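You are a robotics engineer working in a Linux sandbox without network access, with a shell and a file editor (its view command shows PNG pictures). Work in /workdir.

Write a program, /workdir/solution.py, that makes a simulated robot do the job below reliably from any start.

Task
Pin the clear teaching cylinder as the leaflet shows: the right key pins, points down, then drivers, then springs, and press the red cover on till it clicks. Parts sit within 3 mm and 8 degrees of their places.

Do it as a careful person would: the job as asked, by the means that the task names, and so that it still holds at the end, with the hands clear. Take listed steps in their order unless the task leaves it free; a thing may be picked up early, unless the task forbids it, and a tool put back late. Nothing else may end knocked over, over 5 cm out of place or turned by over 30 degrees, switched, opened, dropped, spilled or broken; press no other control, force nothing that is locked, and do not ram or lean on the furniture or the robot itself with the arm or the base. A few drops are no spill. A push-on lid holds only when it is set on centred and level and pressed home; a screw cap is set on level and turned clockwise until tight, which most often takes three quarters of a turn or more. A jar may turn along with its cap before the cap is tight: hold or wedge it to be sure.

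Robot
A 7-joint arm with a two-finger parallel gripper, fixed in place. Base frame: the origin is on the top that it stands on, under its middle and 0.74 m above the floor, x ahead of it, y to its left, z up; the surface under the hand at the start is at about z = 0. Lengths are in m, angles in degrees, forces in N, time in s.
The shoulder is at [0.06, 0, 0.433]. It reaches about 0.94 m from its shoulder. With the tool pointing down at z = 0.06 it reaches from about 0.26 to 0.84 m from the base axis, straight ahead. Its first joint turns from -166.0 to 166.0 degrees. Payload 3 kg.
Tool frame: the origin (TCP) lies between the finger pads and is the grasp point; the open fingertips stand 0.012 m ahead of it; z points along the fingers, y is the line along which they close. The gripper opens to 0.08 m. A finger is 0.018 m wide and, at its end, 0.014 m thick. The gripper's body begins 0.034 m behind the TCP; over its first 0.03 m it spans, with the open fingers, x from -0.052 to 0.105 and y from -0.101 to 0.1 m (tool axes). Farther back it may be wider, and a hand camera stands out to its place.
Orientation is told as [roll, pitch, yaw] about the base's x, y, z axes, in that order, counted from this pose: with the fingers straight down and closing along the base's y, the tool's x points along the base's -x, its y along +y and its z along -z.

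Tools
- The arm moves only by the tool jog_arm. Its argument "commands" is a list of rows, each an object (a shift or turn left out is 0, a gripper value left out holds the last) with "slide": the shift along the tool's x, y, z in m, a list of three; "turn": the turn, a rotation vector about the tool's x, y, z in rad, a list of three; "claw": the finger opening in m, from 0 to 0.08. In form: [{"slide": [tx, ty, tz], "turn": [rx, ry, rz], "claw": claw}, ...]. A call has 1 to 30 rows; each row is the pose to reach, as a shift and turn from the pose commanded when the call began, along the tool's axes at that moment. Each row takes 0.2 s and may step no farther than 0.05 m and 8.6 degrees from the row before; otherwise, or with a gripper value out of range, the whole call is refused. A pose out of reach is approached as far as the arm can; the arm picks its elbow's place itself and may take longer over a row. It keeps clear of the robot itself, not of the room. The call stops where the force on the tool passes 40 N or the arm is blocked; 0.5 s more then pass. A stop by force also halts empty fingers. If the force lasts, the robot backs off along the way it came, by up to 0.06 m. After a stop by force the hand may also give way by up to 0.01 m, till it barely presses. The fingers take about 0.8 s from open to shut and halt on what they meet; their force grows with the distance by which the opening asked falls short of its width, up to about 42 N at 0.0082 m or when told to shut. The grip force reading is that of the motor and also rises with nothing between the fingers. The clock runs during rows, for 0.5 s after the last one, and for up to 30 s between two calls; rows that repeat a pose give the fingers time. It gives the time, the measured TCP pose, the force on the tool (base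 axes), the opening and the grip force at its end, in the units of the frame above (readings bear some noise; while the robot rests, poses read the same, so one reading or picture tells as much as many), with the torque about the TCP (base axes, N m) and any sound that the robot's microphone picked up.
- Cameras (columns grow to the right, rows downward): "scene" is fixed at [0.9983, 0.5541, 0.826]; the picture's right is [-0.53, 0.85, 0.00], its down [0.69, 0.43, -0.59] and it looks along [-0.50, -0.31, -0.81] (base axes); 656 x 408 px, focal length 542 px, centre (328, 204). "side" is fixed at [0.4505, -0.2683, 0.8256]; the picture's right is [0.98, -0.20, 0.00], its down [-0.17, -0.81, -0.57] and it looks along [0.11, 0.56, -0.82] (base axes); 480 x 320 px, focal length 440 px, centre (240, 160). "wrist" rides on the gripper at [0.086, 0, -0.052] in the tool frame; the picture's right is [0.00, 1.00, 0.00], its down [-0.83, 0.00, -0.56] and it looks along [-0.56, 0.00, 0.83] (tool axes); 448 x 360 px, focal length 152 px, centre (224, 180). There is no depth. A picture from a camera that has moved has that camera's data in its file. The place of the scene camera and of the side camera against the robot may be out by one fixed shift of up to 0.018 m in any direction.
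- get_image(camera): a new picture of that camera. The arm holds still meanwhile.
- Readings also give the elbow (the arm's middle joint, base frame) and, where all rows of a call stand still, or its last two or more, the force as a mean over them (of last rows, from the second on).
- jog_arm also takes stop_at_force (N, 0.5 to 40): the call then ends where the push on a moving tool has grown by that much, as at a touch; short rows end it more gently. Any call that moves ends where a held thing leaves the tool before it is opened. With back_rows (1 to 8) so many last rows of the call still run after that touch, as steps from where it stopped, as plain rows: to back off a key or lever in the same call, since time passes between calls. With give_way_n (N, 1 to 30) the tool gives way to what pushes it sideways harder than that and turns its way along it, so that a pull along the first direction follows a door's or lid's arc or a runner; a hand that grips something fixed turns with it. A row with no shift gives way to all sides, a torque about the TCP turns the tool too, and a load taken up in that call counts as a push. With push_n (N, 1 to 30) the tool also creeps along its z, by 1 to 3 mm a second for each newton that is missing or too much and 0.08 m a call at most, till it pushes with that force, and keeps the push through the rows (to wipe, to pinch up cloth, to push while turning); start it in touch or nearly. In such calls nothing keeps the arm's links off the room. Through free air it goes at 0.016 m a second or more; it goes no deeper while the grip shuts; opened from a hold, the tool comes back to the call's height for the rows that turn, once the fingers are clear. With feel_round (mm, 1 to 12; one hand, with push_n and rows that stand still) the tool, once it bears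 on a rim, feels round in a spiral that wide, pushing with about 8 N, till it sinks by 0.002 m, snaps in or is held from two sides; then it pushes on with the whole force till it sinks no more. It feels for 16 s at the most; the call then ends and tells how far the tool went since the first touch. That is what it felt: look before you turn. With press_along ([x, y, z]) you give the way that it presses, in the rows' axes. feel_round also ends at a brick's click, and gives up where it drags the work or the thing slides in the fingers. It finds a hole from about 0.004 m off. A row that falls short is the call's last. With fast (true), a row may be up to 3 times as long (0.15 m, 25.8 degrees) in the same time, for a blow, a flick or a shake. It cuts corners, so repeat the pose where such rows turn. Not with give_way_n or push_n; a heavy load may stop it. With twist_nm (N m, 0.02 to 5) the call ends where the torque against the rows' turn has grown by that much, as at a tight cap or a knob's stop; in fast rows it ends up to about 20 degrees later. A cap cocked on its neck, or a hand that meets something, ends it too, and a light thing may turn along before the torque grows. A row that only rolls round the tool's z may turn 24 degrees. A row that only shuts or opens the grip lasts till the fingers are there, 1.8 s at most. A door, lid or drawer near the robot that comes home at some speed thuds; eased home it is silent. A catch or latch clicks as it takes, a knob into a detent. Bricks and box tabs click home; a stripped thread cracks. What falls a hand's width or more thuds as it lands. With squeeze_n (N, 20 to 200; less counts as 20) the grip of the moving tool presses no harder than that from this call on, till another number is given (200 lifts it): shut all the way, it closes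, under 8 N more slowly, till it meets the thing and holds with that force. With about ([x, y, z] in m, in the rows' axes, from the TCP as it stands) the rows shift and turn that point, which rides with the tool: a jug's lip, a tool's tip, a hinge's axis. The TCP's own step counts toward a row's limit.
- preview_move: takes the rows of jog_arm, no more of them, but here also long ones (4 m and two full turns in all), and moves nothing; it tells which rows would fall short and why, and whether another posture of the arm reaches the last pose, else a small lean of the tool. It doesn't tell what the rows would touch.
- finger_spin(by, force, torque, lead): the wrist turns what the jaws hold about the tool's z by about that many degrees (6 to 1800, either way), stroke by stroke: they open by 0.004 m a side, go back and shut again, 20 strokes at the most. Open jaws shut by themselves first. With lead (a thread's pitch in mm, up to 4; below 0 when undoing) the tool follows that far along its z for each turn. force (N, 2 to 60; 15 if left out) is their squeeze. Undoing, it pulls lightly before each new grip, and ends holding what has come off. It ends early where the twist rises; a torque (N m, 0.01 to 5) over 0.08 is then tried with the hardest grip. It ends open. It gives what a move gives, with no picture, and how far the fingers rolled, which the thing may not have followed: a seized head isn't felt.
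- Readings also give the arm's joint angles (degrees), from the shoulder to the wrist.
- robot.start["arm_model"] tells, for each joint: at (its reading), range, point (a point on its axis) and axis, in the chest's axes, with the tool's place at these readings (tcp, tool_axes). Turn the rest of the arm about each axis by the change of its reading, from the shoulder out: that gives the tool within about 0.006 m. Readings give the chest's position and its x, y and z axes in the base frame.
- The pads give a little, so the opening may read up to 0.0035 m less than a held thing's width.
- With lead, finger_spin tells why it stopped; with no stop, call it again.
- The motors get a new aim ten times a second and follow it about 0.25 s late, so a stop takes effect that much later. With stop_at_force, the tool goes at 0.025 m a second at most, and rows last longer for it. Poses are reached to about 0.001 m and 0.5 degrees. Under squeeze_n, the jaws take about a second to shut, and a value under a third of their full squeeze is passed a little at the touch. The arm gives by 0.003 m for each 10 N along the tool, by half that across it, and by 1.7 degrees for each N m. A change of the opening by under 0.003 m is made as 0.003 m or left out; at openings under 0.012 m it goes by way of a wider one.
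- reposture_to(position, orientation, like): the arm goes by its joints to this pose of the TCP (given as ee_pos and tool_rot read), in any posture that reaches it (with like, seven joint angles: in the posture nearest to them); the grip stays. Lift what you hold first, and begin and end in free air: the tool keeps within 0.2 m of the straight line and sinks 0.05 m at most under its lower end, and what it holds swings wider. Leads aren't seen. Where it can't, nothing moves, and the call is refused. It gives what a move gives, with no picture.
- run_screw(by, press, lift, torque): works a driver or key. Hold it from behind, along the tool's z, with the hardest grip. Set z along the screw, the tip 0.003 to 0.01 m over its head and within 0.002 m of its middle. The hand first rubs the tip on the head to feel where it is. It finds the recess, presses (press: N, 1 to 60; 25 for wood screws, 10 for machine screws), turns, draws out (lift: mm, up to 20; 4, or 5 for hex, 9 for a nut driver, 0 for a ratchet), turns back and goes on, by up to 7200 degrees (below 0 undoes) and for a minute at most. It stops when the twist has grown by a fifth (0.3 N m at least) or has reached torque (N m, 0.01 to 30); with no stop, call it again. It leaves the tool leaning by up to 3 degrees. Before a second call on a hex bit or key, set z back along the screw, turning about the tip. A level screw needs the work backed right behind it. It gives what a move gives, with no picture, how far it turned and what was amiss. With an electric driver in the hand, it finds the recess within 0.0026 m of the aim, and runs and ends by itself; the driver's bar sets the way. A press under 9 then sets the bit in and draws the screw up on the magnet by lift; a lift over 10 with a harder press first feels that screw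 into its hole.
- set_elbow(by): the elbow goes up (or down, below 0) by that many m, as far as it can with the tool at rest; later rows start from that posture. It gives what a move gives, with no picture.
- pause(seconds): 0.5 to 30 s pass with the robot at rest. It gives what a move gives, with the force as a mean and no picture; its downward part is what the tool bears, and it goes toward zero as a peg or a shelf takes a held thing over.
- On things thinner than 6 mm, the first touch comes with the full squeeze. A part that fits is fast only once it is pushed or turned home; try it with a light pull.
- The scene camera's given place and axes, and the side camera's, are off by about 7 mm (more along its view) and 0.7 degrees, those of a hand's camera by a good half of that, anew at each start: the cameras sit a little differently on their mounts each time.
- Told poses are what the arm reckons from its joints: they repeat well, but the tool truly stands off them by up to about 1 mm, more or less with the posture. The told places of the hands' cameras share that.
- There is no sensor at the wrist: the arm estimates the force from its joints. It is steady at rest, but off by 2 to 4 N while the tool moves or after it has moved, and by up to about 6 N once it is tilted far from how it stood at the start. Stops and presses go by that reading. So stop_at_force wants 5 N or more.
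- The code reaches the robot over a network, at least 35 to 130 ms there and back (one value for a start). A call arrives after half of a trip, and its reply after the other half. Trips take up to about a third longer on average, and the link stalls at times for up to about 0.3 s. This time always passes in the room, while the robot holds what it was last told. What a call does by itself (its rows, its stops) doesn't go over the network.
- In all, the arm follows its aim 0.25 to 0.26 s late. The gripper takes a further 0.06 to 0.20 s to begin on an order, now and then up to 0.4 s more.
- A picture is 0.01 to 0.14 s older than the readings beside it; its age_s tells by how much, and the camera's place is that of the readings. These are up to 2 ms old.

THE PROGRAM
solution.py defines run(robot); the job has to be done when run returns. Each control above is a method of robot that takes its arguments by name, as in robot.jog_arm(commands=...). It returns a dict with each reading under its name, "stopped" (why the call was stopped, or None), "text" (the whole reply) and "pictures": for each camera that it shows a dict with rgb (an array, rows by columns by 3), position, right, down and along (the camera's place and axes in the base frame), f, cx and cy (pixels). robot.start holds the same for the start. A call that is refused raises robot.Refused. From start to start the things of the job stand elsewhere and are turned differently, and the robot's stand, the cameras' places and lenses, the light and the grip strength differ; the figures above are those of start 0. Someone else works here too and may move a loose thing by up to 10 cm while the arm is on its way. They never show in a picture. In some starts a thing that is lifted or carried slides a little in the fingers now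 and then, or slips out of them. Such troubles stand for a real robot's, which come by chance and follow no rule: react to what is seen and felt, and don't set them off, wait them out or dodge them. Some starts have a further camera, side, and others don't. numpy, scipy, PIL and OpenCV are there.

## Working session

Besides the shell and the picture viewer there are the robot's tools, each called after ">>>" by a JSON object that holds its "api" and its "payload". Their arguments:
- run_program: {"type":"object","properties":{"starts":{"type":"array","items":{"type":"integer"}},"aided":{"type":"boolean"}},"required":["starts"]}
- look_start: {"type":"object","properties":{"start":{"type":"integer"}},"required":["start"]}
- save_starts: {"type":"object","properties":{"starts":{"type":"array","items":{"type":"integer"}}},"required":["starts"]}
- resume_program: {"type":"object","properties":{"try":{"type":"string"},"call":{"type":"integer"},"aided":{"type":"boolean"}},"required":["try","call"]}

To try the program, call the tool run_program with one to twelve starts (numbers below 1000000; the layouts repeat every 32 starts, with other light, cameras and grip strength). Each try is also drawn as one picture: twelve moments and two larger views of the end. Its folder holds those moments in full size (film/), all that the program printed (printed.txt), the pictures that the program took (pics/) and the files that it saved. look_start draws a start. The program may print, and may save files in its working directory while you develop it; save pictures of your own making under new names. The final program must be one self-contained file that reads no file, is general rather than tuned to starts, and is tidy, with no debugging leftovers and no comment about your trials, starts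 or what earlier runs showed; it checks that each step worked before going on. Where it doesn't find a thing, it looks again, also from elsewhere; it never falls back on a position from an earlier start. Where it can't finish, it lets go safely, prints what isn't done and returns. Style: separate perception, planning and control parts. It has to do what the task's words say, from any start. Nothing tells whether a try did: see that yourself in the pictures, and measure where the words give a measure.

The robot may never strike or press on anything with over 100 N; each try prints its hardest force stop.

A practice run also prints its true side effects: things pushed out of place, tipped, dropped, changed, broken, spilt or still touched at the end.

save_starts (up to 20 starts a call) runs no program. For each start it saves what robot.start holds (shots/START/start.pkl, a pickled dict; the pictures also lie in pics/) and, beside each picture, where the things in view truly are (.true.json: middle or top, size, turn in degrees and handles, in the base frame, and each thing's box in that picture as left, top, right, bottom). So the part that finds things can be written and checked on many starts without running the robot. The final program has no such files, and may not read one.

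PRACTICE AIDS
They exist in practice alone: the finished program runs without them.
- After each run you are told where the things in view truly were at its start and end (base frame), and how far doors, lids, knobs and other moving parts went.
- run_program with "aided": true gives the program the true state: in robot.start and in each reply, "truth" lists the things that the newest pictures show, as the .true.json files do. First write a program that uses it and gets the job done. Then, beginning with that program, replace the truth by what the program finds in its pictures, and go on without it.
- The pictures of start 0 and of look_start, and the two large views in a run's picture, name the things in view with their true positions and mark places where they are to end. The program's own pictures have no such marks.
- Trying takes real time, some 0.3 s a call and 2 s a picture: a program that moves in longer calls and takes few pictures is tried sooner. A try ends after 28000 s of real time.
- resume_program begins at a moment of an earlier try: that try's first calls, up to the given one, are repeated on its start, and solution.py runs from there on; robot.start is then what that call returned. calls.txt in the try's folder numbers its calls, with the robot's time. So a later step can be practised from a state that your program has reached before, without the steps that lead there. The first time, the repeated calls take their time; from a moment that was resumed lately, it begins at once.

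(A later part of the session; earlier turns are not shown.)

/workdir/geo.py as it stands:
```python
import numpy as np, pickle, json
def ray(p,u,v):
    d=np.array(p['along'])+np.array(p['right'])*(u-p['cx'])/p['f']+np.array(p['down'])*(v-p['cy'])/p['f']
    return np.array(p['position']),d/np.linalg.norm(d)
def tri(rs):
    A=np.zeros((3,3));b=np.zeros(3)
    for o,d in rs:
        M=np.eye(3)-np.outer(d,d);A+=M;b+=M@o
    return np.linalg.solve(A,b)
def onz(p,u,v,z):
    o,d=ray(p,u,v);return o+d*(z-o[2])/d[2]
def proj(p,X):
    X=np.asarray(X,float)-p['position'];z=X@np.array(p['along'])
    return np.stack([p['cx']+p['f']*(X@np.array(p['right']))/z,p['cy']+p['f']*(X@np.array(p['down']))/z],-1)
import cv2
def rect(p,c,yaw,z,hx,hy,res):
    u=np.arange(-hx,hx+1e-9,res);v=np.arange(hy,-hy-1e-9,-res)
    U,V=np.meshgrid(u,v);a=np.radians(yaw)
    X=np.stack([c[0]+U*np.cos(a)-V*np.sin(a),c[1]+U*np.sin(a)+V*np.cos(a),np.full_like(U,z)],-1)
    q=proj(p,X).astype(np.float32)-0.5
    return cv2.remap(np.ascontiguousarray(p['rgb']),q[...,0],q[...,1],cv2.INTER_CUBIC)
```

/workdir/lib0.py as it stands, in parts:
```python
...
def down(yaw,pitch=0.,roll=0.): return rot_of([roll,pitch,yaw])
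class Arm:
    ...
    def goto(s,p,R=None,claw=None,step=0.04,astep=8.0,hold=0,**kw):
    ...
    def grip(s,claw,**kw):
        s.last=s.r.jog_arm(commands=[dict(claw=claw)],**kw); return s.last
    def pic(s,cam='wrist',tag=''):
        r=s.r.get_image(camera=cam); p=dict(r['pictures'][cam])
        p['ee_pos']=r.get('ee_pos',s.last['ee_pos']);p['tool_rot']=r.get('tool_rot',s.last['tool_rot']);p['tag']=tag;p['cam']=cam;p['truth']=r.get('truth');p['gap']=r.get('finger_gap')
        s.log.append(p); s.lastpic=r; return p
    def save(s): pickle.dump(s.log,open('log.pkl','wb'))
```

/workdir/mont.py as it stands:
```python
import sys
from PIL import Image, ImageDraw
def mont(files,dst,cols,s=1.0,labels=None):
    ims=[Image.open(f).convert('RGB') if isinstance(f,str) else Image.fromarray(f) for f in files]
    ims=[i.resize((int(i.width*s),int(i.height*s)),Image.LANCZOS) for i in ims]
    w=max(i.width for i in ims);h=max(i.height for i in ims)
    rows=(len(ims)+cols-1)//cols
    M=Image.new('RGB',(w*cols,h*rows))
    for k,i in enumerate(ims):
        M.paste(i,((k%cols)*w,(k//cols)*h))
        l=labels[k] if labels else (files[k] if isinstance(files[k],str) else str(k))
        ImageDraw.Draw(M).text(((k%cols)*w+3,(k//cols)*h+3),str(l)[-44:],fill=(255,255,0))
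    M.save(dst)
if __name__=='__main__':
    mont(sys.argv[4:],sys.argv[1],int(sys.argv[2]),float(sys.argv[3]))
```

View /workdir/v/a.png

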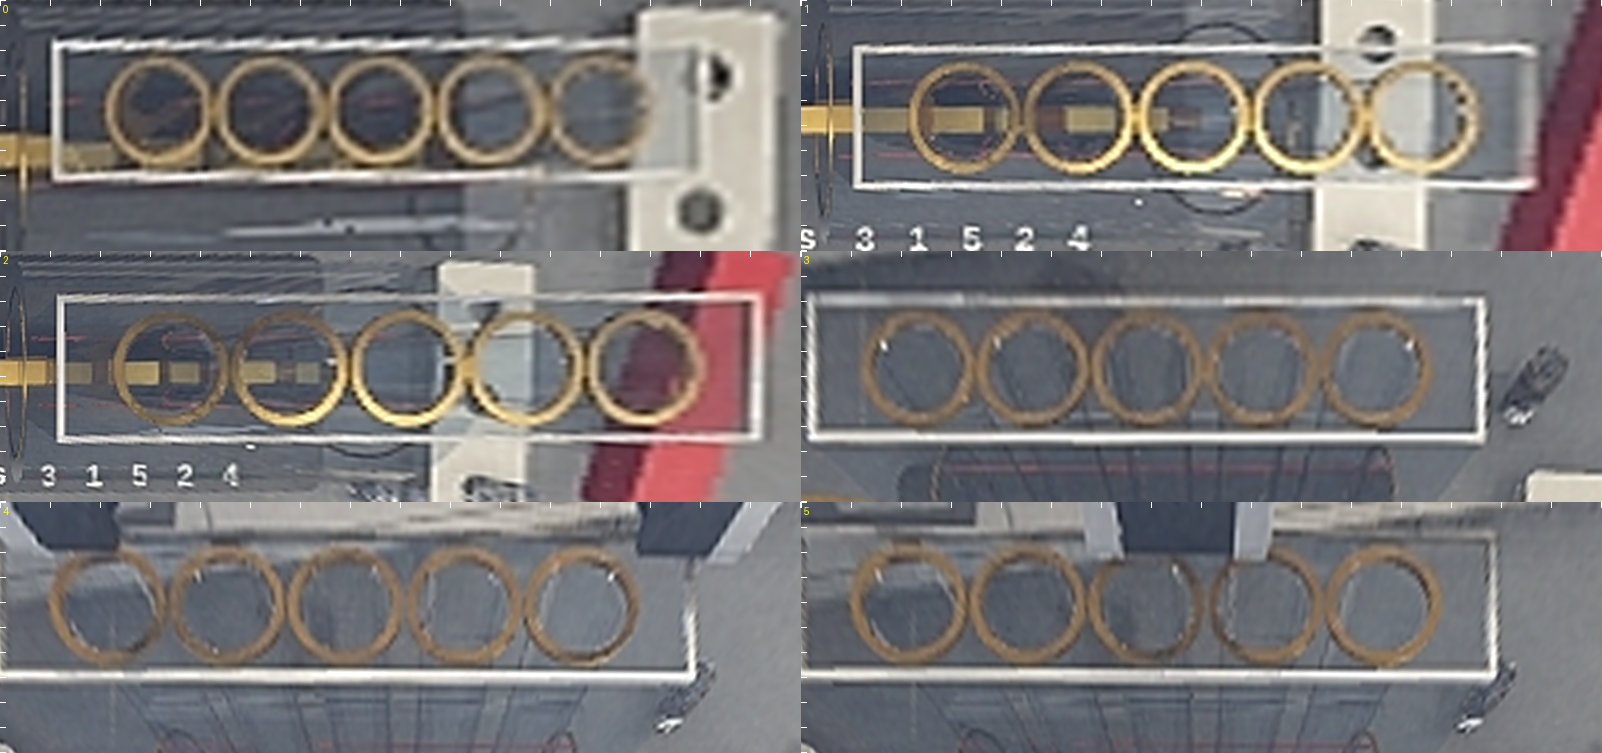

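```bash
cd /workdir; cat > tw.py <<'E'
from geo import *
from scipy.optimize import least_squares
from scipy.spatial.transform import Rotation as Rot
from scipy import ndimage as ndi
def campose(p,cal):
    A=np.array([p['right'],p['down'],p['along']]).T
    U,_,V=np.linalg.svd(A);A=U@V
    return np.array(p['position'])+A@cal[:3],A@Rot.from_rotvec(cal[3:6]).as_matrix()
def prj(p,cal,X):
    o,A=campose(p,cal);Y=(X-o)@A
    return Y[...,:2]/Y[...,2:]*p['f']+[p['cx'],p['cy']]
def model(g):
    L,W,pitch,r,off,dz=g
    P=[];N=[];K=[]
    for s in(-1,1):
        for t in np.linspace(-.47,.47,40): P.append([t*L,s*W/2,0]);N.append([0,s,0]);K.append(0)
        for t in np.linspace(-.36,.36,8): P.append([s*L/2,t*W,0]);N.append([s,0,0]);K.append(0)
    for k in range(5):
        for a in np.radians(np.r_[np.linspace(28,152,12),np.linspace(208,332,12)]):
            n=np.array([np.cos(a),np.sin(a),0]);P.append(np.array([(k-2)*pitch+off,0,dz])+r*n);N.append(n);K.append(1)
    return np.array(P),np.array(N,float),np.array(K)
def world(P,pose,vec=False):
    R=Rot.from_euler('z',pose[3]).as_matrix()
    return P@R.T+(0 if vec else pose[:3])
def measure(p,cal,pose,g,rng):
    P,N,K=model(g);X=world(P,pose);Nw=world(N,pose,True)
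    st=0.00025;t=np.arange(-rng-0.003,rng+0.003+1e-9,st)
    q=prj(p,cal,X[:,None]+t[None,:,None]*Nw[:,None])
    im=p['rgb'].astype(np.float32)
    F=[im.min(2),im[...,0]*.7+im[...,1]*.3-im[...,2]]
    S=np.where(K[:,None]==0,*[ndi.map_coordinates(f,[q[...,1]-.5,q[...,0]-.5],order=1) for f in F])
    Rr=-ndi.gaussian_filter1d(S,0.0008/st,axis=1,order=2)*(0.0008/st)**2
    m=np.abs(t)<=rng+1e-9;Rr=Rr[:,m];t=t[m]
    i=Rr[:,1:-1].argmax(1)+1;j=np.arange(len(i))
    a,b,c=Rr[j,i-1],Rr[j,i],Rr[j,i+1]
    ok=(b>=a)&(b>=c)&(b>np.where(K==0,8,4))
    tt=t[i]+st*np.clip(.5*(a-c)/np.minimum(a-2*b+c,-1e-6),-1,1)
    uv=prj(p,cal,X+tt[:,None]*Nw)
    T=np.cross(Nw,[0,0,1.]);d=prj(p,cal,X+T*1e-4)-prj(p,cal,X);n=np.c_[d[:,1],-d[:,0]];n/=np.linalg.norm(n,axis=1,keepdims=True)
    ok&=(uv[:,0]>3)&(uv[:,0]<445)&(uv[:,1]>3)&(uv[:,1]<222)
    return uv,n,ok
def coarse(p,cal,pose,g,rng=0.012):
    im=p['rgb'].astype(np.float32)
    F=[im.min(2),im[...,0]*.7+im[...,1]*.3-im[...,2]]
    F=[np.clip(f-cv2.GaussianBlur(f,(0,0),2.5),-25,25) for f in F]
    P,N,K=model(g);best=(-1e9,)
    for dx in np.arange(-rng,rng,0.001):
        for dy in np.arange(-rng,rng,0.001):
            ps=pose+[dx,dy,0,0];q=prj(p,cal,world(P,ps))
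            s=sum(ndi.map_coordinates(F[k],[q[K==k,1]-.5,q[K==k,0]-.5],order=1).sum() for k in(0,1))
            if s>best[0]:best=(s,ps)
    return best[1]
def bundle(L,pose,g,free_g=False,zprior=None):
    cal=np.zeros(6);obs=[]
    for p in L:
        ps=coarse(p,cal,pose,g)
        for rng in(0.002,0.0012):
            o=measure(p,cal,ps,g,rng)
            def f(x): return (((prj(p,cal,world(model(g)[0],x))-o[0])*o[1]).sum(1))[o[2]]
            ps=least_squares(f,ps,loss='soft_l1',f_scale=.3,x_scale=.001).x
        obs.append(o);print('single',ps[:3],np.degrees(ps[3]),o[2].sum(),np.median(np.abs(f(ps))))
    g=np.array(g);x=np.r_[pose,cal,g]
    def F(x):
        P=world(model(x[10:])[0],x[:4])
        r=[(((prj(p,x[4:10],P)-o[0])*o[1]).sum(1))[o[2]] for p,o in zip(L,obs)]
        return np.concatenate(r+[x[4:7]/0.004*.3,x[7:10]/0.007*.3,(x[10:]-g)/(0.01 if free_g else 1e-6)*.3]+([[(x[2]-zprior)/1e-4]] if zprior else []))
    for it in range(2):
        s=least_squares(F,x,loss='soft_l1',f_scale=.3,x_scale=.001);x=s.x
        obs=[measure(p,x[4:10],x[:4],x[10:],0.0012) for p in L]
    print('pose',x[:3],np.degrees(x[3]),'cal',x[4:7]*1e3,np.degrees(x[7:10]),'g',x[10:]*1e3,'res',np.median(np.abs(s.fun)))
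    return x
if __name__=='__main__':
    np.set_printoptions(precision=4,suppress=True)
    L=pickle.load(open('runs/004_start0/log.pkl','rb'))[:5]
    bundle(L,np.array([.447,.358,.130,np.radians(45)]),[.121,.025,.0207,.0092,0,0],True)
E
python3 tw.py
```

```text
single [0.4402 0.3537 0.131 ] 45.162619393347455 200 0.10802792245345283
single [0.4401 0.3543 0.1295] 45.11352363388209 184 0.11303460060982048
single [0.4403 0.3543 0.1292] 45.1341083085288 125 0.12552815003789697
single [0.4458 0.3484 0.1295] 44.90885470002598 216 0.10356821898932356
single [0.446  0.3484 0.1295] 44.89464579603579 125 0.11814118484492692
pose [0.446  0.354  0.1269] 45.71684741638914 cal [-4.9265  1.0682  2.4769] [-0.294   0.2173 -0.6016] g [123.3982  25.1303  21.077    9.3237   0.079   -0.0191] res 0.08410729761577967
```

```bash
cd /workdir; sed -i "s/    def save(s)/    def repos(s,p,R,**kw):\n        s.last=s.r.reposture_to(position=list(map(float,p)),orientation=Rot.from_matrix(R@R0).as_euler('xyz',degrees=True).tolist(),**kw); return s.last\n    def save(s)/" lib0.py
cat > body.py <<'E'
def run(robot):
    a=Arm(robot)
    c=np.array([0.446,0.354,0.128])
    a.goto([0.46,0.33,0.26],down(45))
    for yaw,tilt,h in[(45,0,.1),(45,0,.05),(45,25,.06),(90,0,.06),(135,0,.06),(135,25,.06),(135,-15,.08),(180,0,.06),(0,0,.06),(-45,0,.06)]:
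        a.goto(c+[0,0,h],down(yaw,tilt)); a.goto(c+[0,0,h],down(yaw,tilt),hold=1);a.pic(tag='cal'); print(yaw,tilt,a.last['ee_pos'],a.last['tool_rot'],a.last['joint angles'],a.last['stopped'])
    a.goto([0.5,0.1,0.35],down(0))
    S=robot.start['pictures']['side']
    o,r,d,l=[np.array(S[k]) for k in('position','right','down','along')]
    for y in(l,-d):
        R=np.array([np.cross(y,r),y,r]).T
        U,_,V=np.linalg.svd(R);R=U@V
        try:
            a.repos(o+l*0.42+r*0.12,R);print(a.last['text'])
            a.pic('side');a.pic('scene')
            a.grip(0.014);a.pic('side');a.pic('wrist');a.grip(0.08)
        except robot.Refused as e: print(e)
    print(robot.preview_move(commands=[dict(slide=[0,0,0.5])]))
    a.save()
E
cat lib0.py body.py > solution.py
```

```text
(no output)
```

>>> {"api": "run_program", "payload": {"starts": [0], "aided": true}}

```text
start 0: the program ran to its end; ended at 34 s after 35 calls; force stops 0; side effects: none; picture: runs/005_start0/film.png
truly, at the start (base frame, m): green key pin middle [0.558, 0.313, 0.018], turned 45.0 degrees; brass driver pin middle [0.33, 0.094, 0.015], turned 20.0 degrees; pin spring middle [0.684, 0.303, 0.012], turned 45.0 degrees; red key pin middle [0.496, 0.251, 0.015], turned 45.0 degrees; brass driver pin middle [0.316, 0.133, 0.015], turned 20.0 degrees; pin spring middle [0.637, 0.242, 0.012], turned 179.0 degrees; purple key pin middle [0.53, 0.118, 0.017], turned 90.0 degrees; brass driver pin middle [0.302, 0.173, 0.015], turned 20.0 degrees; pin spring middle [0.594, 0.425, 0.016], turned 42.0 degrees; yellow key pin middle [0.527, 0.282, 0.017], turned 45.0 degrees; brass driver pin middle [0.288, 0.212, 0.015], turned 20.0 degrees; pin spring middle [0.563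, 0.393, 0.012], turned -92.0 degrees; blue key pin middle [0.562, 0.153, 0.016], turned -22.0 degrees; brass driver pin middle [0.273, 0.252, 0.015], turned 20.0 degrees; pin spring middle [0.485, 0.511, 0.012], turned -103.0 degrees; red spring cover middle [0.629, 0.53, 0.008], turned 116.0 degrees
truly, at the end (base frame, m): green key pin middle [0.558, 0.313, 0.018], turned 45.0 degrees; brass driver pin middle [0.33, 0.094, 0.015], turned 20.0 degrees; pin spring middle [0.684, 0.303, 0.012], turned 45.0 degrees; red key pin middle [0.496, 0.251, 0.015], turned 45.0 degrees; brass driver pin middle [0.316, 0.133, 0.015], turned 20.0 degrees; pin spring middle [0.637, 0.242, 0.012], turned 179.0 degrees; purple key pin middle [0.53, 0.118, 0.017], turned 90.0 degrees; brass driver pin middle [0.302, 0.173, 0.015], turned 20.0 degrees; pin spring middle [0.594, 0.425, 0.016], turned 42.0 degrees; yellow key pin middle [0.527, 0.282, 0.017], turned 45.0 degrees; brass driver pin middle [0.288, 0.212, 0.015], turned 20.0 degrees; pin spring middle [0.563, 0.393, 0.012], turned -92.0 degrees; blue key pin middle [0.562, 0.153, 0.016], turned -22.0 degrees; brass driver pin middle [0.273, 0.252, 0.015], turned 20.0 degrees; pin spring middle [0.485, 0.511, 0.012], turned -103.0 degrees; red spring cover middle [0.629, 0.53, 0.008], turned 116.0 degrees
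7] None
it found no way there; nothing moved
it found no way there; nothing moved
{'stopped': None, 'text': 'every row is in reach', 'every row is in reach': '', 'truth': [{'name': 'green key pin', 'centre': [0.558, 0.313, 0.018], 'size': [0.014, 0.014, 0.028], 'yaw': 45.0, 'tilt': 0, 'foot_top_z': [0.004, 0.032]}, {'name': 'brass driver pin', 'centre': [0.33, 0.094, 0.015], 'size': [0.014, 0.014, 0.022], 'yaw': 20.0, 'tilt': 0, 'foot_top_z': [0.004, 0.026]}, {'name': 'pin spring', 'centre': [0.684, 0.303, 0.012], 'size': [0.014, 0.014, 0.024], 'yaw': 45.0, 'tilt': 0, 'foot_top_z': [0.0, 0.024]}, {'name': 'red key pin', 'centre': [0.496, 0.251, 0.015], 'size': [0.014, 0.014, 0.022], 'yaw': 45.0, 'tilt': 0, 'foot_top_z': [0.004, 0.026]}, {'name': 'brass driver pin', 'centre': [0.316, 0.133, 0.015], 'size': [0.014, 0.014, 0.022], 'yaw': 20.0, 'tilt': 0, 'foot_top_z': [0.004, 0.026]}, {'name': 'pin spring', 'centre': [0.637, 0.242, 0.012], 'size': [0.014, 0.014, 0.024], 'yaw': 179.0, 'tilt': 0, 'foot_top_z': [0.0, 0.024]}, {'name': 'purple key pin', 'centre': [0.53, 0.118, 0.017], 'size': [0.014, 0.014, 0.034], 'yaw': 90.0, 'tilt': 0, 'foot_top_z': [0.0, 0.034]}, {'name': 'brass driver pin', 'centre': [0.302, 0.173, 0.015], 'size': [0.014, 0.014, 0.022], 'yaw': 20.0, 'tilt': 0, 'foot_top_z': [0.004, 0.026]}, {'name': 'pin spring', 'centre': [0.594, 0.425, 0.016], 'size': [0.014, 0.014, 0.024], 'yaw': 42.0, 'tilt': 0, 'foot_top_z': [0.004, 0.028]}, {'name': 'yellow key pin', 'centre': [0.527, 0.282, 0.017], 'size': [0.014, 0.014, 0.025], 'yaw': 45.0, 'tilt': 0, 'foot_top_z': [0.004, 0.029]}, {'name': 'brass driver pin', 'centre': [0.288, 0.212, 0.015], 'size': [0.014, 0.014, 0.022], 'yaw': 20.0, 'tilt': 0, 'foot_top_z': [0.004, 0.026]}, {'name': 'pin spring', 'centre': [0.563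, 0.393, 0.012], 'size': [0.014, 0.014, 0.024], 'yaw': -92.0, 'tilt': 0, 'foot_top_z': [0.0, 0.024]}, {'name': 'blue key pin', 'centre': [0.562, 0.153, 0.016], 'size': [0.014, 0.014, 0.031], 'yaw': -22.0, 'tilt': 0, 'foot_top_z': [0.0, 0.031]}, {'name': 'brass driver pin', 'centre': [0.273, 0.252, 0.015], 'size': [0.014, 0.014, 0.022], 'yaw': 20.0, 'tilt': 0, 'foot_top_z': [0.004, 0.026]}, {'name': 'pin spring', 'centre': [0.485, 0.511, 0.012], 'size': [0.014, 0.014, 0.024], 'yaw': -103.0, 'tilt': 0, 'foot_top_z': [0.0, 0.024]}, {'name': 'red spring cover', 'centre': [0.629, 0.53, 0.008], 'size': [0.131, 0.033, 0.016], 'yaw': 116.0, 'tilt': 0, 'foot_top_z': [0.0, 0.016]}], 'pictures': {}}
```

```bash
cd /workdir; cut -c1-200 runs/005_start0/printed.txt | head -12; cat > kin.py <<'E'
import numpy as np
from scipy.spatial.transform import Rotation as Rot
class Kin:
    def __init__(s,start):
        m=start['arm_model'];C=np.array(start['chest axes']).T;o=np.array(start['chest position'])
        s.q0=np.radians(m['at']);s.lim=np.radians(m['range'])
        s.pt=np.array(m['point'])@C.T+o;s.ax=np.array(m['axis'])@C.T;s.ax/=np.linalg.norm(s.ax,axis=1,keepdims=True)
        s.tcp=C@m['tcp']+o;s.R=C@np.array(m['tool_axes']).T
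    def fk(s,q):
        R=np.eye(3);t=np.zeros(3);P=[];A=[]
        for i in range(7):
            P.append(R@s.pt[i]+t);A.append(R@s.ax[i])
            Ri=Rot.from_rotvec(s.ax[i]*(q[i]-s.q0[i])).as_matrix()
            t=t+R@(s.pt[i]-Ri@s.pt[i]);R=R@Ri
        return R@s.tcp+t,R@s.R,np.array(P),np.array(A)
    def ik(s,p,R,q):
        q=q.copy()
        for it in range(100):
            t,Rc,P,A=s.fk(q)
            e=np.r_[p-t,0.3*Rot.from_matrix(R@Rc.T).as_rotvec()]
            if np.linalg.norm(e)<1e-4:break
            J=np.r_[np.cross(A,t-P).T,0.3*A.T]
            dq=J.T@np.linalg.solve(J@J.T+1e-4*np.eye(6),e);dq*=min(1,.3/np.abs(dq).max())
            q=np.clip(q+dq,s.lim[:,0],s.lim[:,1])
        return q,np.linalg.norm(e)
E
python3 - <<'E'
from tw import *
from kin import *
from lib0 import *
import glob,os
np.set_printoptions(precision=4,suppress=True,linewidth=150)
L=pickle.load(open('runs/005_start0/log.pkl','rb'))
bundle(L[:10],np.array([.444,.353,.129,np.radians(45)]),[.123,.025,.021,.0093,0,0],True)
st=pickle.load(open('shots/0/start.pkl','rb'));K=Kin(st)
for z in(0.015,0.03,0.06,0.14):
  for tilt in(0,10,20,30):
    ok=[r for r in np.arange(0.1,1.0,0.005) if K.ik(np.array([.06+r,0,z]),down(0,-tilt),np.radians([0,40,0,120,0,20,0.]))[1]<1e-3]
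    print(z,tilt,min(ok),max(ok))
for s in sorted(map(int,os.listdir('shots'))):
    T={}
    for f in glob.glob(f'shots/{s}/pics/*.true.json'):
        for t in json.load(open(f))['things']: T[(t['name'],tuple(t['centre']))]=t
    if not T: continue
    r=sorted((round(float(np.hypot(t['centre'][0]-.06,t['centre'][1])),3),t['name'][:9], round((t['yaw']-np.degrees(np.arctan2(t['centre'][1],t['centre'][0]-.06))+90)%180-90)) for t in T.values())
    print(s,r[0][:2],r[-2][:2],r[-1])
E
```

```text
45 0 [0.446, 0.3539, 0.2277] [-0.1, 0.1, 44.9] [32.9, 15.4, 9.3, 132.8, -4.8, 32.2, 1.0] None
45 0 [0.4455, 0.3539, 0.1784] [0.3, 0.1, 45.0] [33.4, 22.2, 8.3, 132.2, -6.6, 26.1, 2.1] None
45 25 [0.4455, 0.3544, 0.1869] [0.2, 24.9, 45.1] [34.7, 30.6, 8.5, 111.8, -5.6, 63.0, 1.6] None
90 0 [0.4456, 0.3546, 0.188] [-0.3, -0.1, 90.1] [25.2, 21.5, 16.1, 132.4, -13.2, 27.2, -38.1] None
135 0 [0.4464, 0.3534, 0.1883] [0.0, -0.2, 134.8] [15.7, 22.9, 24.9, 131.9, -19.5, 28.6, -78.7] None
135 25 [0.4454, 0.3534, 0.1877] [0.5, 25.1, 135.2] [36.0, 22.8, 11.1, 128.0, -47.8, 41.4, -48.8] None
135 -15 [0.4465, 0.3537, 0.2075] [-0.1, -15.0, 135.1] [3.4, 22.8, 35.3, 131.7, 3.7, 31.5, -101.5] None
180 0 [0.4463, 0.3537, 0.1882] [0.0, -0.1, 179.8] [10.2, 24.2, 30.1, 131.5, -24.4, 29.6, -120.2] None
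0 0 [0.4454, 0.3538, 0.1881] [-0.1, 0.3, 0.4] [45.5, 20.6, -2.8, 132.4, 2.5, 27.4, 40.3] None
-45 0 [0.4464, 0.3545, 0.1878] [-0.1, 0.0, -45.0] [54.1, 21.1, -10.7, 132.2, 8.2, 27.5, 81.7] None
it found no way there; nothing moved
it found no way there; nothing moved
single [0.441  0.355  0.1284] 45.10150228510116 208 0.1127849899660735
single [0.4409 0.355  0.1285] 45.13390484867441 172 0.06396922443673082
single [0.4413 0.3553 0.1295] 45.02035060759066 127 0.06073271048274856
single [0.4417 0.3512 0.128 ] 45.06691731313225 210 0.06926211654704867
single [0.4448 0.3491 0.1286] 44.9031520918121 216 0.0665197810514271
single [0.4447 0.3495 0.1296] 44.98085698602289 176 0.05490672427706032
single [0.4453 0.3487 0.1276] 44.86285440739217 209 0.11090658328487402
single [0.449  0.3502 0.1285] 44.964884695693605 207 0.061288530203208604
single [0.4428 0.3584 0.1285] 45.04974016546363 208 0.0988926078294448
single [0.4468 0.359  0.1287] 45.04940126266883 213 0.07833523326437443
pose [0.4459 0.3541 0.1292] 45.13445633518264 cal [-4.1955  3.426   3.9328] [ 0.2235  0.038  -0.1179] g [120.536   24.6019  20.5793   9.0702   0.0531  -0.1429] res 0.14376279566284406
0.015 0 0.23500000000000013 0.7750000000000006
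0.015 10 0.3350000000000002 0.8050000000000006
0.015 20 0.4450000000000003 0.8250000000000006
0.015 30 0.5550000000000004 0.8400000000000006
0.03 0 0.23000000000000012 0.7800000000000006
0.03 10 0.3300000000000002 0.8100000000000006
0.03 20 0.4350000000000003 0.8300000000000006
0.03 30 0.5450000000000004 0.8450000000000006
0.06 0 0.2200000000000001 0.7850000000000006
0.06 10 0.30500000000000016 0.8150000000000006
0.06 20 0.42000000000000026 0.8400000000000006
0.06 30 0.5350000000000004 0.8550000000000006
0.14 0 0.28500000000000014 0.8000000000000006
0.14 10 0.31000000000000016 0.8350000000000006
0.14 20 0.3400000000000002 0.8600000000000007
0.14 30 0.4750000000000003 0.8800000000000007
0 (0.286, 'brass dri') (0.694, 'pin sprin') (0.778, 'red sprin', 73)
1 (0.383, 'brass dri') (0.767, 'pin sprin') (0.832, 'red sprin', -3)
2 (0.317, 'brass dri') (0.697, 'pin sprin') (0.77, 'red sprin', 66)
3 (0.307, 'brass dri') (0.689, 'pin sprin') (0.784, 'red sprin', -70)
4 (0.336, 'brass dri') (0.764, 'pin sprin') (0.809, 'red sprin', -12)
5 (0.352, 'brass dri') (0.726, 'pin sprin') (0.819, 'red sprin', -82)
7 (0.29, 'brass dri') (0.697, 'pin sprin') (0.775, 'red sprin', -20)
8 (0.351, 'brass dri') (0.711, 'pin sprin') (0.784, 'red sprin', -48)
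9 (0.301, 'brass dri') (0.796, 'pin sprin') (0.828, 'red sprin', 47)
10 (0.258, 'brass dri') (0.726, 'red sprin') (0.76, 'pin sprin', -80)
11 (0.246, 'brass dri') (0.741, 'pin sprin') (0.794, 'red sprin', 87)
12 (0.235, 'brass dri') (0.718, 'pin sprin') (0.765, 'red sprin', -55)
13 (0.301, 'brass dri') (0.779, 'pin sprin') (0.816, 'red sprin', 22)
14 (0.302, 'brass dri') (0.706, 'pin sprin') (0.744, 'red sprin', -87)
15 (0.303, 'brass dri') (0.743, 'red sprin') (0.755, 'pin sprin', -61)
16 (0.34, 'brass dri') (0.707, 'pin sprin') (0.791, 'red sprin', -62)
17 (0.407, 'red sprin') (0.772, 'brass dri') (0.79, 'brass dri', -27)
18 (0.294, 'brass dri') (0.671, 'pin sprin') (0.768, 'red sprin', -33)
19 (0.313, 'brass dri') (0.746, 'pin sprin') (0.782, 'red sprin', -20)
20 (0.288, 'pin sprin') (0.701, 'blue key ') (0.717, 'brass dri', -30)
21 (0.397, 'brass dri') (0.757, 'pin sprin') (0.83, 'red sprin', 79)
38 (0.265, 'brass dri') (0.724, 'red sprin') (0.758, 'pin sprin', -52)
```

```bash
cd /workdir; cat > body.py <<'E'
def run(robot):
    a=Arm(robot)
    S=robot.start['pictures']['side']
    o,r,d,l=[np.array(S[k]) for k in('position','right','down','along')]
    for R in(np.array([-r,l,d]).T,np.array([l,r,d]).T):
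        U,_,V=np.linalg.svd(R);R=U@V
        a.goto(o+l*0.45+d*0.1,R,hold=2,claw=0.08);print(a.last['ee_pos'],a.last['tool_rot'],a.last['joint angles'],a.last['stopped'])
        a.pic('side');a.grip(0.014);a.pic('side')
    a.goto([0.5,0.2,0.3],down(45))
    c=np.array([0.4459,0.3541,0.129]);u=np.array([1,1,0])/2**.5;v=np.array([-1,1,0])/2**.5
    T=robot.start['truth']
    def brief(tag): print(tag,a.last['ee_pos'],a.last['force'],a.last['finger_gap'],a.last['stopped'],[l for l in a.last['text'].split('\n') if 'sound' in l or 'heard' in l])
    def move(t,k,off,yaw=45):
        p=np.array(t['centre']);top=t['foot_top_z'][1];z=max(top+0.001,0.025)
        a.goto([*p[:2],0.19],down(yaw),claw=0.03)
        a.goto([*p[:2],z+0.03],down(yaw));a.pic(tag='pre')
        a.goto([*p[:2],z],down(yaw),step=0.015,hold=1)
        a.grip(0.0,squeeze_n=25);brief('grip')
        a.goto([*p[:2],0.19],down(yaw))
        h=c+u*(k-2)*0.0207+off[0]*u+off[1]*v
        below=z-t['foot_top_z'][0]
        a.goto(h+[0,0,0.06],down(yaw));a.goto(h+[0,0,below+0.004],down(yaw),hold=1);a.pic(tag='held')
        a.goto(h+[0,0,0.0135],down(yaw),step=0.002,stop_at_force=6);brief('in %s'%(off,));a.pic(tag='in')
        a.grip(0.03);brief('open')
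        a.goto(h+[0,0,0.06],down(yaw));a.pic(tag='after')
        print([ (q['name'],q['centre'],q['tilt']) for q in a.lastpic['truth'] if q['centre'][2]>0.03])
    for k,(n,off) in enumerate(zip(['green','red','purple','yellow','blue'],[(0,0),(0.002,0),(0,0.002),(-0.003,0),(0,-0.003)])):
        move([t for t in T if t['name'].startswith(n)][0],k,off,45)
    D=sorted([t for t in T if 'driver' in t['name']],key=lambda t:t['centre'][1])
    for k,off in enumerate([(0,0),(0.002,0),(0,0.002),(-0.002,0),(0,-0.003)]): move(D[k],k,off,20)
    D=sorted([t for t in T if t['name']=='pin spring'],key=lambda t:t['centre'][1])
    for k,off in enumerate([(0,0),(0.002,0),(0,0.002),(-0.002,0),(0,-0.002)]): move(D[k],k,off,[45,45,135,45,135][k])
    a.goto(c+[0,0,0.06],down(135));a.pic(tag='done')
    a.goto(c+[0,0,0.03]-0.04*v,down(135,-15));a.pic(tag='done')
    a.goto(c+[0,0,0.1],down(100))
    a.save()
E
cat lib0.py body.py > solution.py
```

```text
(no output)
```

>>> {"api": "run_program", "payload": {"starts": [0], "aided": true}}

```text
start 0: the program ran to its end; ended at 242 s after 224 calls; force stops 5, the hardest at 40 N; side effects: none; picture: runs/006_start0/film.png
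truly, at the start (base frame, m): green key pin middle [0.558, 0.313, 0.018], turned 45.0 degrees; brass driver pin middle [0.33, 0.094, 0.015], turned 20.0 degrees; pin spring middle [0.684, 0.303, 0.012], turned 45.0 degrees; red key pin middle [0.496, 0.251, 0.015], turned 45.0 degrees; brass driver pin middle [0.316, 0.133, 0.015], turned 20.0 degrees; pin spring middle [0.637, 0.242, 0.012], turned 179.0 degrees; purple key pin middle [0.53, 0.118, 0.017], turned 90.0 degrees; brass driver pin middle [0.302, 0.173, 0.015], turned 20.0 degrees; pin spring middle [0.594, 0.425, 0.016], turned 42.0 degrees; yellow key pin middle [0.527, 0.282, 0.017], turned 45.0 degrees; brass driver pin middle [0.288, 0.212, 0.015], turned 20.0 degrees; pin spring middle [0.563, 0.393, 0.012], turned -92.0 degrees; blue key pin middle [0.562, 0.153, 0.016], turned -22.0 degrees; brass driver pin middle [0.273, 0.252, 0.015], turned 20.0 degrees; pin spring middle [0.485, 0.511, 0.012], turned -103.0 degrees; red spring cover middle [0.629, 0.53, 0.008], turned 116.0 degrees
truly, at the end (base frame, m): green key pin middle [0.558, 0.313, 0.018], turned 45.0 degrees; brass driver pin middle [0.408, 0.329, 0.134], turned 47.0 degrees; pin spring middle [0.513, 0.331, 0.007], turned -131.0 degrees; red key pin middle [0.496, 0.251, 0.015], turned 45.0 degrees; brass driver pin middle [0.424, 0.346, 0.134], turned 31.0 degrees; pin spring middle [0.617, 0.185, 0.007], turned -117.0 degrees; purple key pin middle [0.44, 0.359, 0.064], turned 81.0 degrees; brass driver pin middle [0.438, 0.36, 0.134], turned -3.0 degrees; pin spring middle [0.449, 0.272, 0.007], turned 127.0 degrees; yellow key pin middle [0.527, 0.282, 0.017], turned 46.0 degrees; brass driver pin middle [0.466,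 0.37, 0.139], turned 10.0 degrees; pin spring middle [0.525, 0.173, 0.018], turned -54.0 degrees; blue key pin middle [0.516, 0.347, 0.013], turned 116.0 degrees; brass driver pin middle [0.533, 0.439, 0.007], turned -81.0 degrees; pin spring middle [0.477, 0.381, 0.14], turned -103.0 degrees; red spring cover middle [0.629, 0.53, 0.008], turned 116.0 degrees
59, 0.064], 0), ('brass driver pin', [0.438, 0.36, 0.134], 26), ('brass driver pin', [0.46, 0.367, 0.139], 0)]
grip [0.6838, 0.3034, 0.0254] [-1.0, -3.3, -0.7] 0.0135 None []
in (0.002, 0) [0.4354, 0.3396, 0.1601] [1.6, -5.1, 1.2] 0.0135 stopped in row 3: the force on the tool changed by as much as was asked; the commanded pose now lies on the row's line, as far along as the tool got []
open [0.4356, 0.3396, 0.16] [-1.2, -3.1, -1.5] 0.0304 None []
[('brass driver pin', [0.408, 0.329, 0.134], 65), ('brass driver pin', [0.424, 0.346, 0.134], 36), ('purple key pin', [0.44, 0.359, 0.064], 0), ('brass driver pin', [0.438, 0.36, 0.134], 26), ('brass driver pin', [0.46, 0.367, 0.139], 0)]
grip [0.5631, 0.393, 0.0244] [-0.7, -3.9, -1.9] 0.0133 None []
in (0, 0.002) [0.4466, 0.3544, 0.1628] [-1.1, -3.4, 4.5] 0.0135 stopped in row 3: the force on the tool changed by as much as was asked; the commanded pose now lies on the row's line, as far along as the tool got []
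open [0.4464, 0.3552, 0.1624] [0.1, -2.7, 1.3] 0.0304 None ['heard: thud']
[('brass driver pin', [0.408, 0.329, 0.134], 65), ('brass driver pin', [0.424, 0.346, 0.134], 36), ('purple key pin', [0.44, 0.359, 0.064], 0), ('brass driver pin', [0.438, 0.36, 0.134], 33), ('brass driver pin', [0.464, 0.371, 0.139], 0)]
grip [0.5943, 0.4247, 0.029] [-2.1, -4.3, 0.8] 0.0135 None []
in (-0.002, 0) [0.4601, 0.3671, 0.1629] [-1.9, -3.2, 3.1] 0.0139 stopped in row 2: the force on the tool changed by as much as was asked; the commanded pose now lies on the row's line, as far along as the tool got []
open [0.4592, 0.3664, 0.163] [-1.5, -3.1, 0.0] 0.0298 None ['heard: thud']
[('brass driver pin', [0.408, 0.329, 0.134], 65), ('brass driver pin', [0.424, 0.346, 0.134], 36), ('purple key pin', [0.44, 0.359, 0.064], 0), ('brass driver pin', [0.438, 0.36, 0.134], 33), ('brass driver pin', [0.466, 0.371, 0.139], 0)]
grip [0.485, 0.5112, 0.0245] [1.2, -3.0, 0.8] 0.0135 None []
in (0, -0.002) [0.4764, 0.3809, 0.1627] [-0.8, -3.4, 1.5] 0.0135 stopped in row 3: the force on the tool changed by as much as was asked; the commanded pose now lies on the row's line, as far along as the tool got []
open [0.4764, 0.3808, 0.1626] [-0.7, -3.4, 0.5] 0.0304 None []
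[('brass driver pin', [0.408, 0.329, 0.134], 65), ('brass driver pin', [0.424, 0.346, 0.134], 36), ('purple key pin', [0.44, 0.359, 0.064], 0), ('brass driver pin', [0.438, 0.36, 0.134], 33), ('brass driver pin', [0.466, 0.37, 0.139], 0), ('pin spring', [0.477, 0.381, 0.14], 0)]
```

```bash
cd /workdir; cut -c1-230 runs/006_start0/printed.txt | head -48; python3 - <<'E'
from geo import *
from mont import mont
L=pickle.load(open('runs/006_start0/log.pkl','rb'))
mont([p['rgb'] for p in L[:4]],'v/a.png',2,2)
mont([p['rgb'][90:290,124:324] for p in L[4:44]],'v/b.png',8,1.2,[p['tag'] for p in L[4:44]])
E
```

```text
[0.4851, -0.0991, 0.3984] [-55.6, -0.1, -11.8] [13.2, -5.8, -6.1, 136.9, -52.9, 80.5, 44.0] None
[0.4859, -0.0983, 0.3986] [-0.3, -55.2, -101.2] [-82.3, -64.9, 82.1, 141.2, 10.4, 56.5, 84.5] None
grip [0.5595, 0.3119, 0.0448] [-1.5, -1.3, 0.6] 0.0 None []
in (0, 0) [0.417, 0.3249, 0.1427] [-0.4, -3.0, 1.7] 0.0 None []
open [0.417, 0.3248, 0.1427] [-0.4, -3.0, 1.8] 0.03 None []
[]
grip [0.4984, 0.2503, 0.0453] [1.1, -2.0, -1.0] 0.0 None []
in (0.002, 0) [0.4327, 0.3411, 0.1428] [1.5, -2.6, 0.9] 0.0 None []
open [0.4327, 0.341, 0.1428] [1.4, -2.6, 0.9] 0.03 None []
[]
grip [0.5295, 0.1171, 0.0352] [1.1, -2.0, 1.3] 0.0133 None []
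in (0, 0.002) [0.4447, 0.3559, 0.1608] [-2.4, -2.5, 2.5] 0.0133 stopped in row 6: the force on the tool changed by as much as was asked; the commanded pose now lies on the row's line, as far along as the tool got []
open [0.4451, 0.3551, 0.1609] [-0.3, -2.9, -0.4] 0.0302 None []
[('purple key pin', [0.443, 0.357, 0.064], 0)]
grip [0.5311, 0.2814, 0.0406] [5.7, -11.9, 24.1] 0.0 None []
in (-0.003, 0) [0.4579, 0.3661, 0.1431] [-1.6, -1.9, 0.4] 0.0 None []
open [0.4578, 0.366, 0.1432] [-2.9, -2.0, 1.2] 0.03 None []
[('purple key pin', [0.44, 0.359, 0.064], 0)]
grip [0.5618, 0.1526, 0.0315] [-0.3, -0.1, 0.1] 0.0135 None []
in (0, -0.003) [0.478, 0.3819, 0.1592] [-0.1, -4.4, -0.1] 0.0135 stopped in row 7: the force on the tool changed by as much as was asked; the commanded pose now lies on the row's line, as far along as the tool got []
open [0.4776, 0.3814, 0.1592] [0.1, -2.4, 0.0] 0.0304 None []
[('purple key pin', [0.44, 0.359, 0.064], 0), ('blue key pin', [0.478, 0.381, 0.144], 0)]
grip [0.3297, 0.0938, 0.0273] [-2.5, -2.6, 0.0] 0.0133 None []
in (0, 0) [0.417, 0.3248, 0.1515] [-1.5, -2.6, 1.5] 0.0133 stopped in row 5: the force on the tool changed by as much as was asked; the commanded pose now lies on the row's line, as far along as the tool got []
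open [0.4171, 0.3248, 0.1515] [-1.0, -2.6, 0.8] 0.0302 None []
[('brass driver pin', [0.417, 0.325, 0.139], 0), ('purple key pin', [0.44, 0.359, 0.064], 0), ('blue key pin', [0.478, 0.381, 0.144], 0)]
grip [0.3152, 0.133, 0.0274] [1.3, -0.6, 0.3] 0.0133 None []
in (0.002, 0) [0.4326, 0.3414, 0.1513] [-0.6, -2.9, 1.3] 0.0133 stopped in row 5: the force on the tool changed by as much as was asked; the commanded pose now lies on the row's line, as far along as the tool got []
open [0.4327, 0.3414, 0.1512] [-0.3, -2.9, 0.8] 0.0302 None []
[('brass driver pin', [0.417, 0.325, 0.139], 0), ('brass driver pin', [0.434, 0.342, 0.139], 0), ('purple key pin', [0.44, 0.359, 0.064], 0), ('blue key pin', [0.478, 0.381, 0.144], 0)]
grip [0.3022, 0.1731, 0.0268] [-0.3, -2.2, 1.2] 0.0133 None []
in (0, 0.002) [0.4445, 0.3565, 0.1508] [0.5, -2.8, 0.6] 0.0133 stopped in row 6: the force on the tool changed by as much as was asked; the commanded pose now lies on the row's line, as far along as the tool got []
open [0.4446, 0.3566, 0.1508] [0.5, -2.7, 0.5] 0.0302 None []
[('brass driver pin', [0.417, 0.325, 0.139], 0), ('brass driver pin', [0.424, 0.346, 0.134], 75), ('purple key pin', [0.44, 0.359, 0.064], 0), ('brass driver pin', [0.438, 0.36, 0.134], 26), ('blue key pin', [0.478, 0.381, 0.144],
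grip [0.2878, 0.2118, 0.0266] [0.0, -0.8, 1.1] 0.0135 None []
in (-0.002, 0) [0.4599, 0.3672, 0.1507] [-0.8, -4.0, -0.1] 0.0135 stopped in row 5: the force on the tool changed by as much as was asked; the commanded pose now lies on the row's line, as far along as the tool got []
open [0.4599, 0.3672, 0.1507] [-0.8, -4.0, -0.2] 0.0304 None []
[('brass driver pin', [0.417, 0.325, 0.139], 0), ('brass driver pin', [0.424, 0.346, 0.134], 75), ('purple key pin', [0.44, 0.359, 0.064], 0), ('brass driver pin', [0.438, 0.36, 0.134], 26), ('brass driver pin', [0.46, 0.367, 0.13
grip [0.2719, 0.2513, 0.0275] [-0.6, -2.8, -0.1] 0.0133 None []
in (0, -0.003) [0.4786, 0.3821, 0.1672] [0.1, -2.5, 1.2] 0.0144 stopped in row 3: the force on the tool changed by as much as was asked; the commanded pose now lies on the row's line, as far along as the tool got []
open [0.4778, 0.3819, 0.1667] [0.6, -2.4, -1.5] 0.0304 None []
[('brass driver pin', [0.417, 0.325, 0.139], 0), ('brass driver pin', [0.424, 0.346, 0.134], 75), ('purple key pin', [0.44, 0.359, 0.064], 0), ('brass driver pin', [0.438, 0.36, 0.134], 26), ('brass driver pin', [0.46, 0.367, 0.13
grip [0.6377, 0.2412, 0.0253] [0.9, -3.6, 0.1] 0.0131 None []
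in (0, 0) [0.4185, 0.3253, 0.1616] [-1.3, -5.3, -0.5] 0.0139 stopped in row 3: the force on the tool changed by as much as was asked; the commanded pose now lies on the row's line, as far along as the tool got []
open [0.4177, 0.3248, 0.1619] [-1.6, -4.8, -0.1] 0.0298 None []
[('brass driver pin', [0.408, 0.329, 0.134], 65), ('brass driver pin', [0.424, 0.346, 0.134], 75), ('purple key pin', [0.44, 0.359, 0.064], 0), ('brass driver pin', [0.438, 0.36, 0.134], 26), ('brass driver pin', [0.46, 0.367, 0.1
grip [0.6838, 0.3034, 0.0254] [-1.0, -3.3, -0.7] 0.0135 None []
in (0.002, 0) [0.4354, 0.3396, 0.1601] [1.6, -5.1, 1.2] 0.0135 stopped in row 3: the force on the tool changed by as much as was asked; the commanded pose now lies on the row's line, as far along as the tool got []
```

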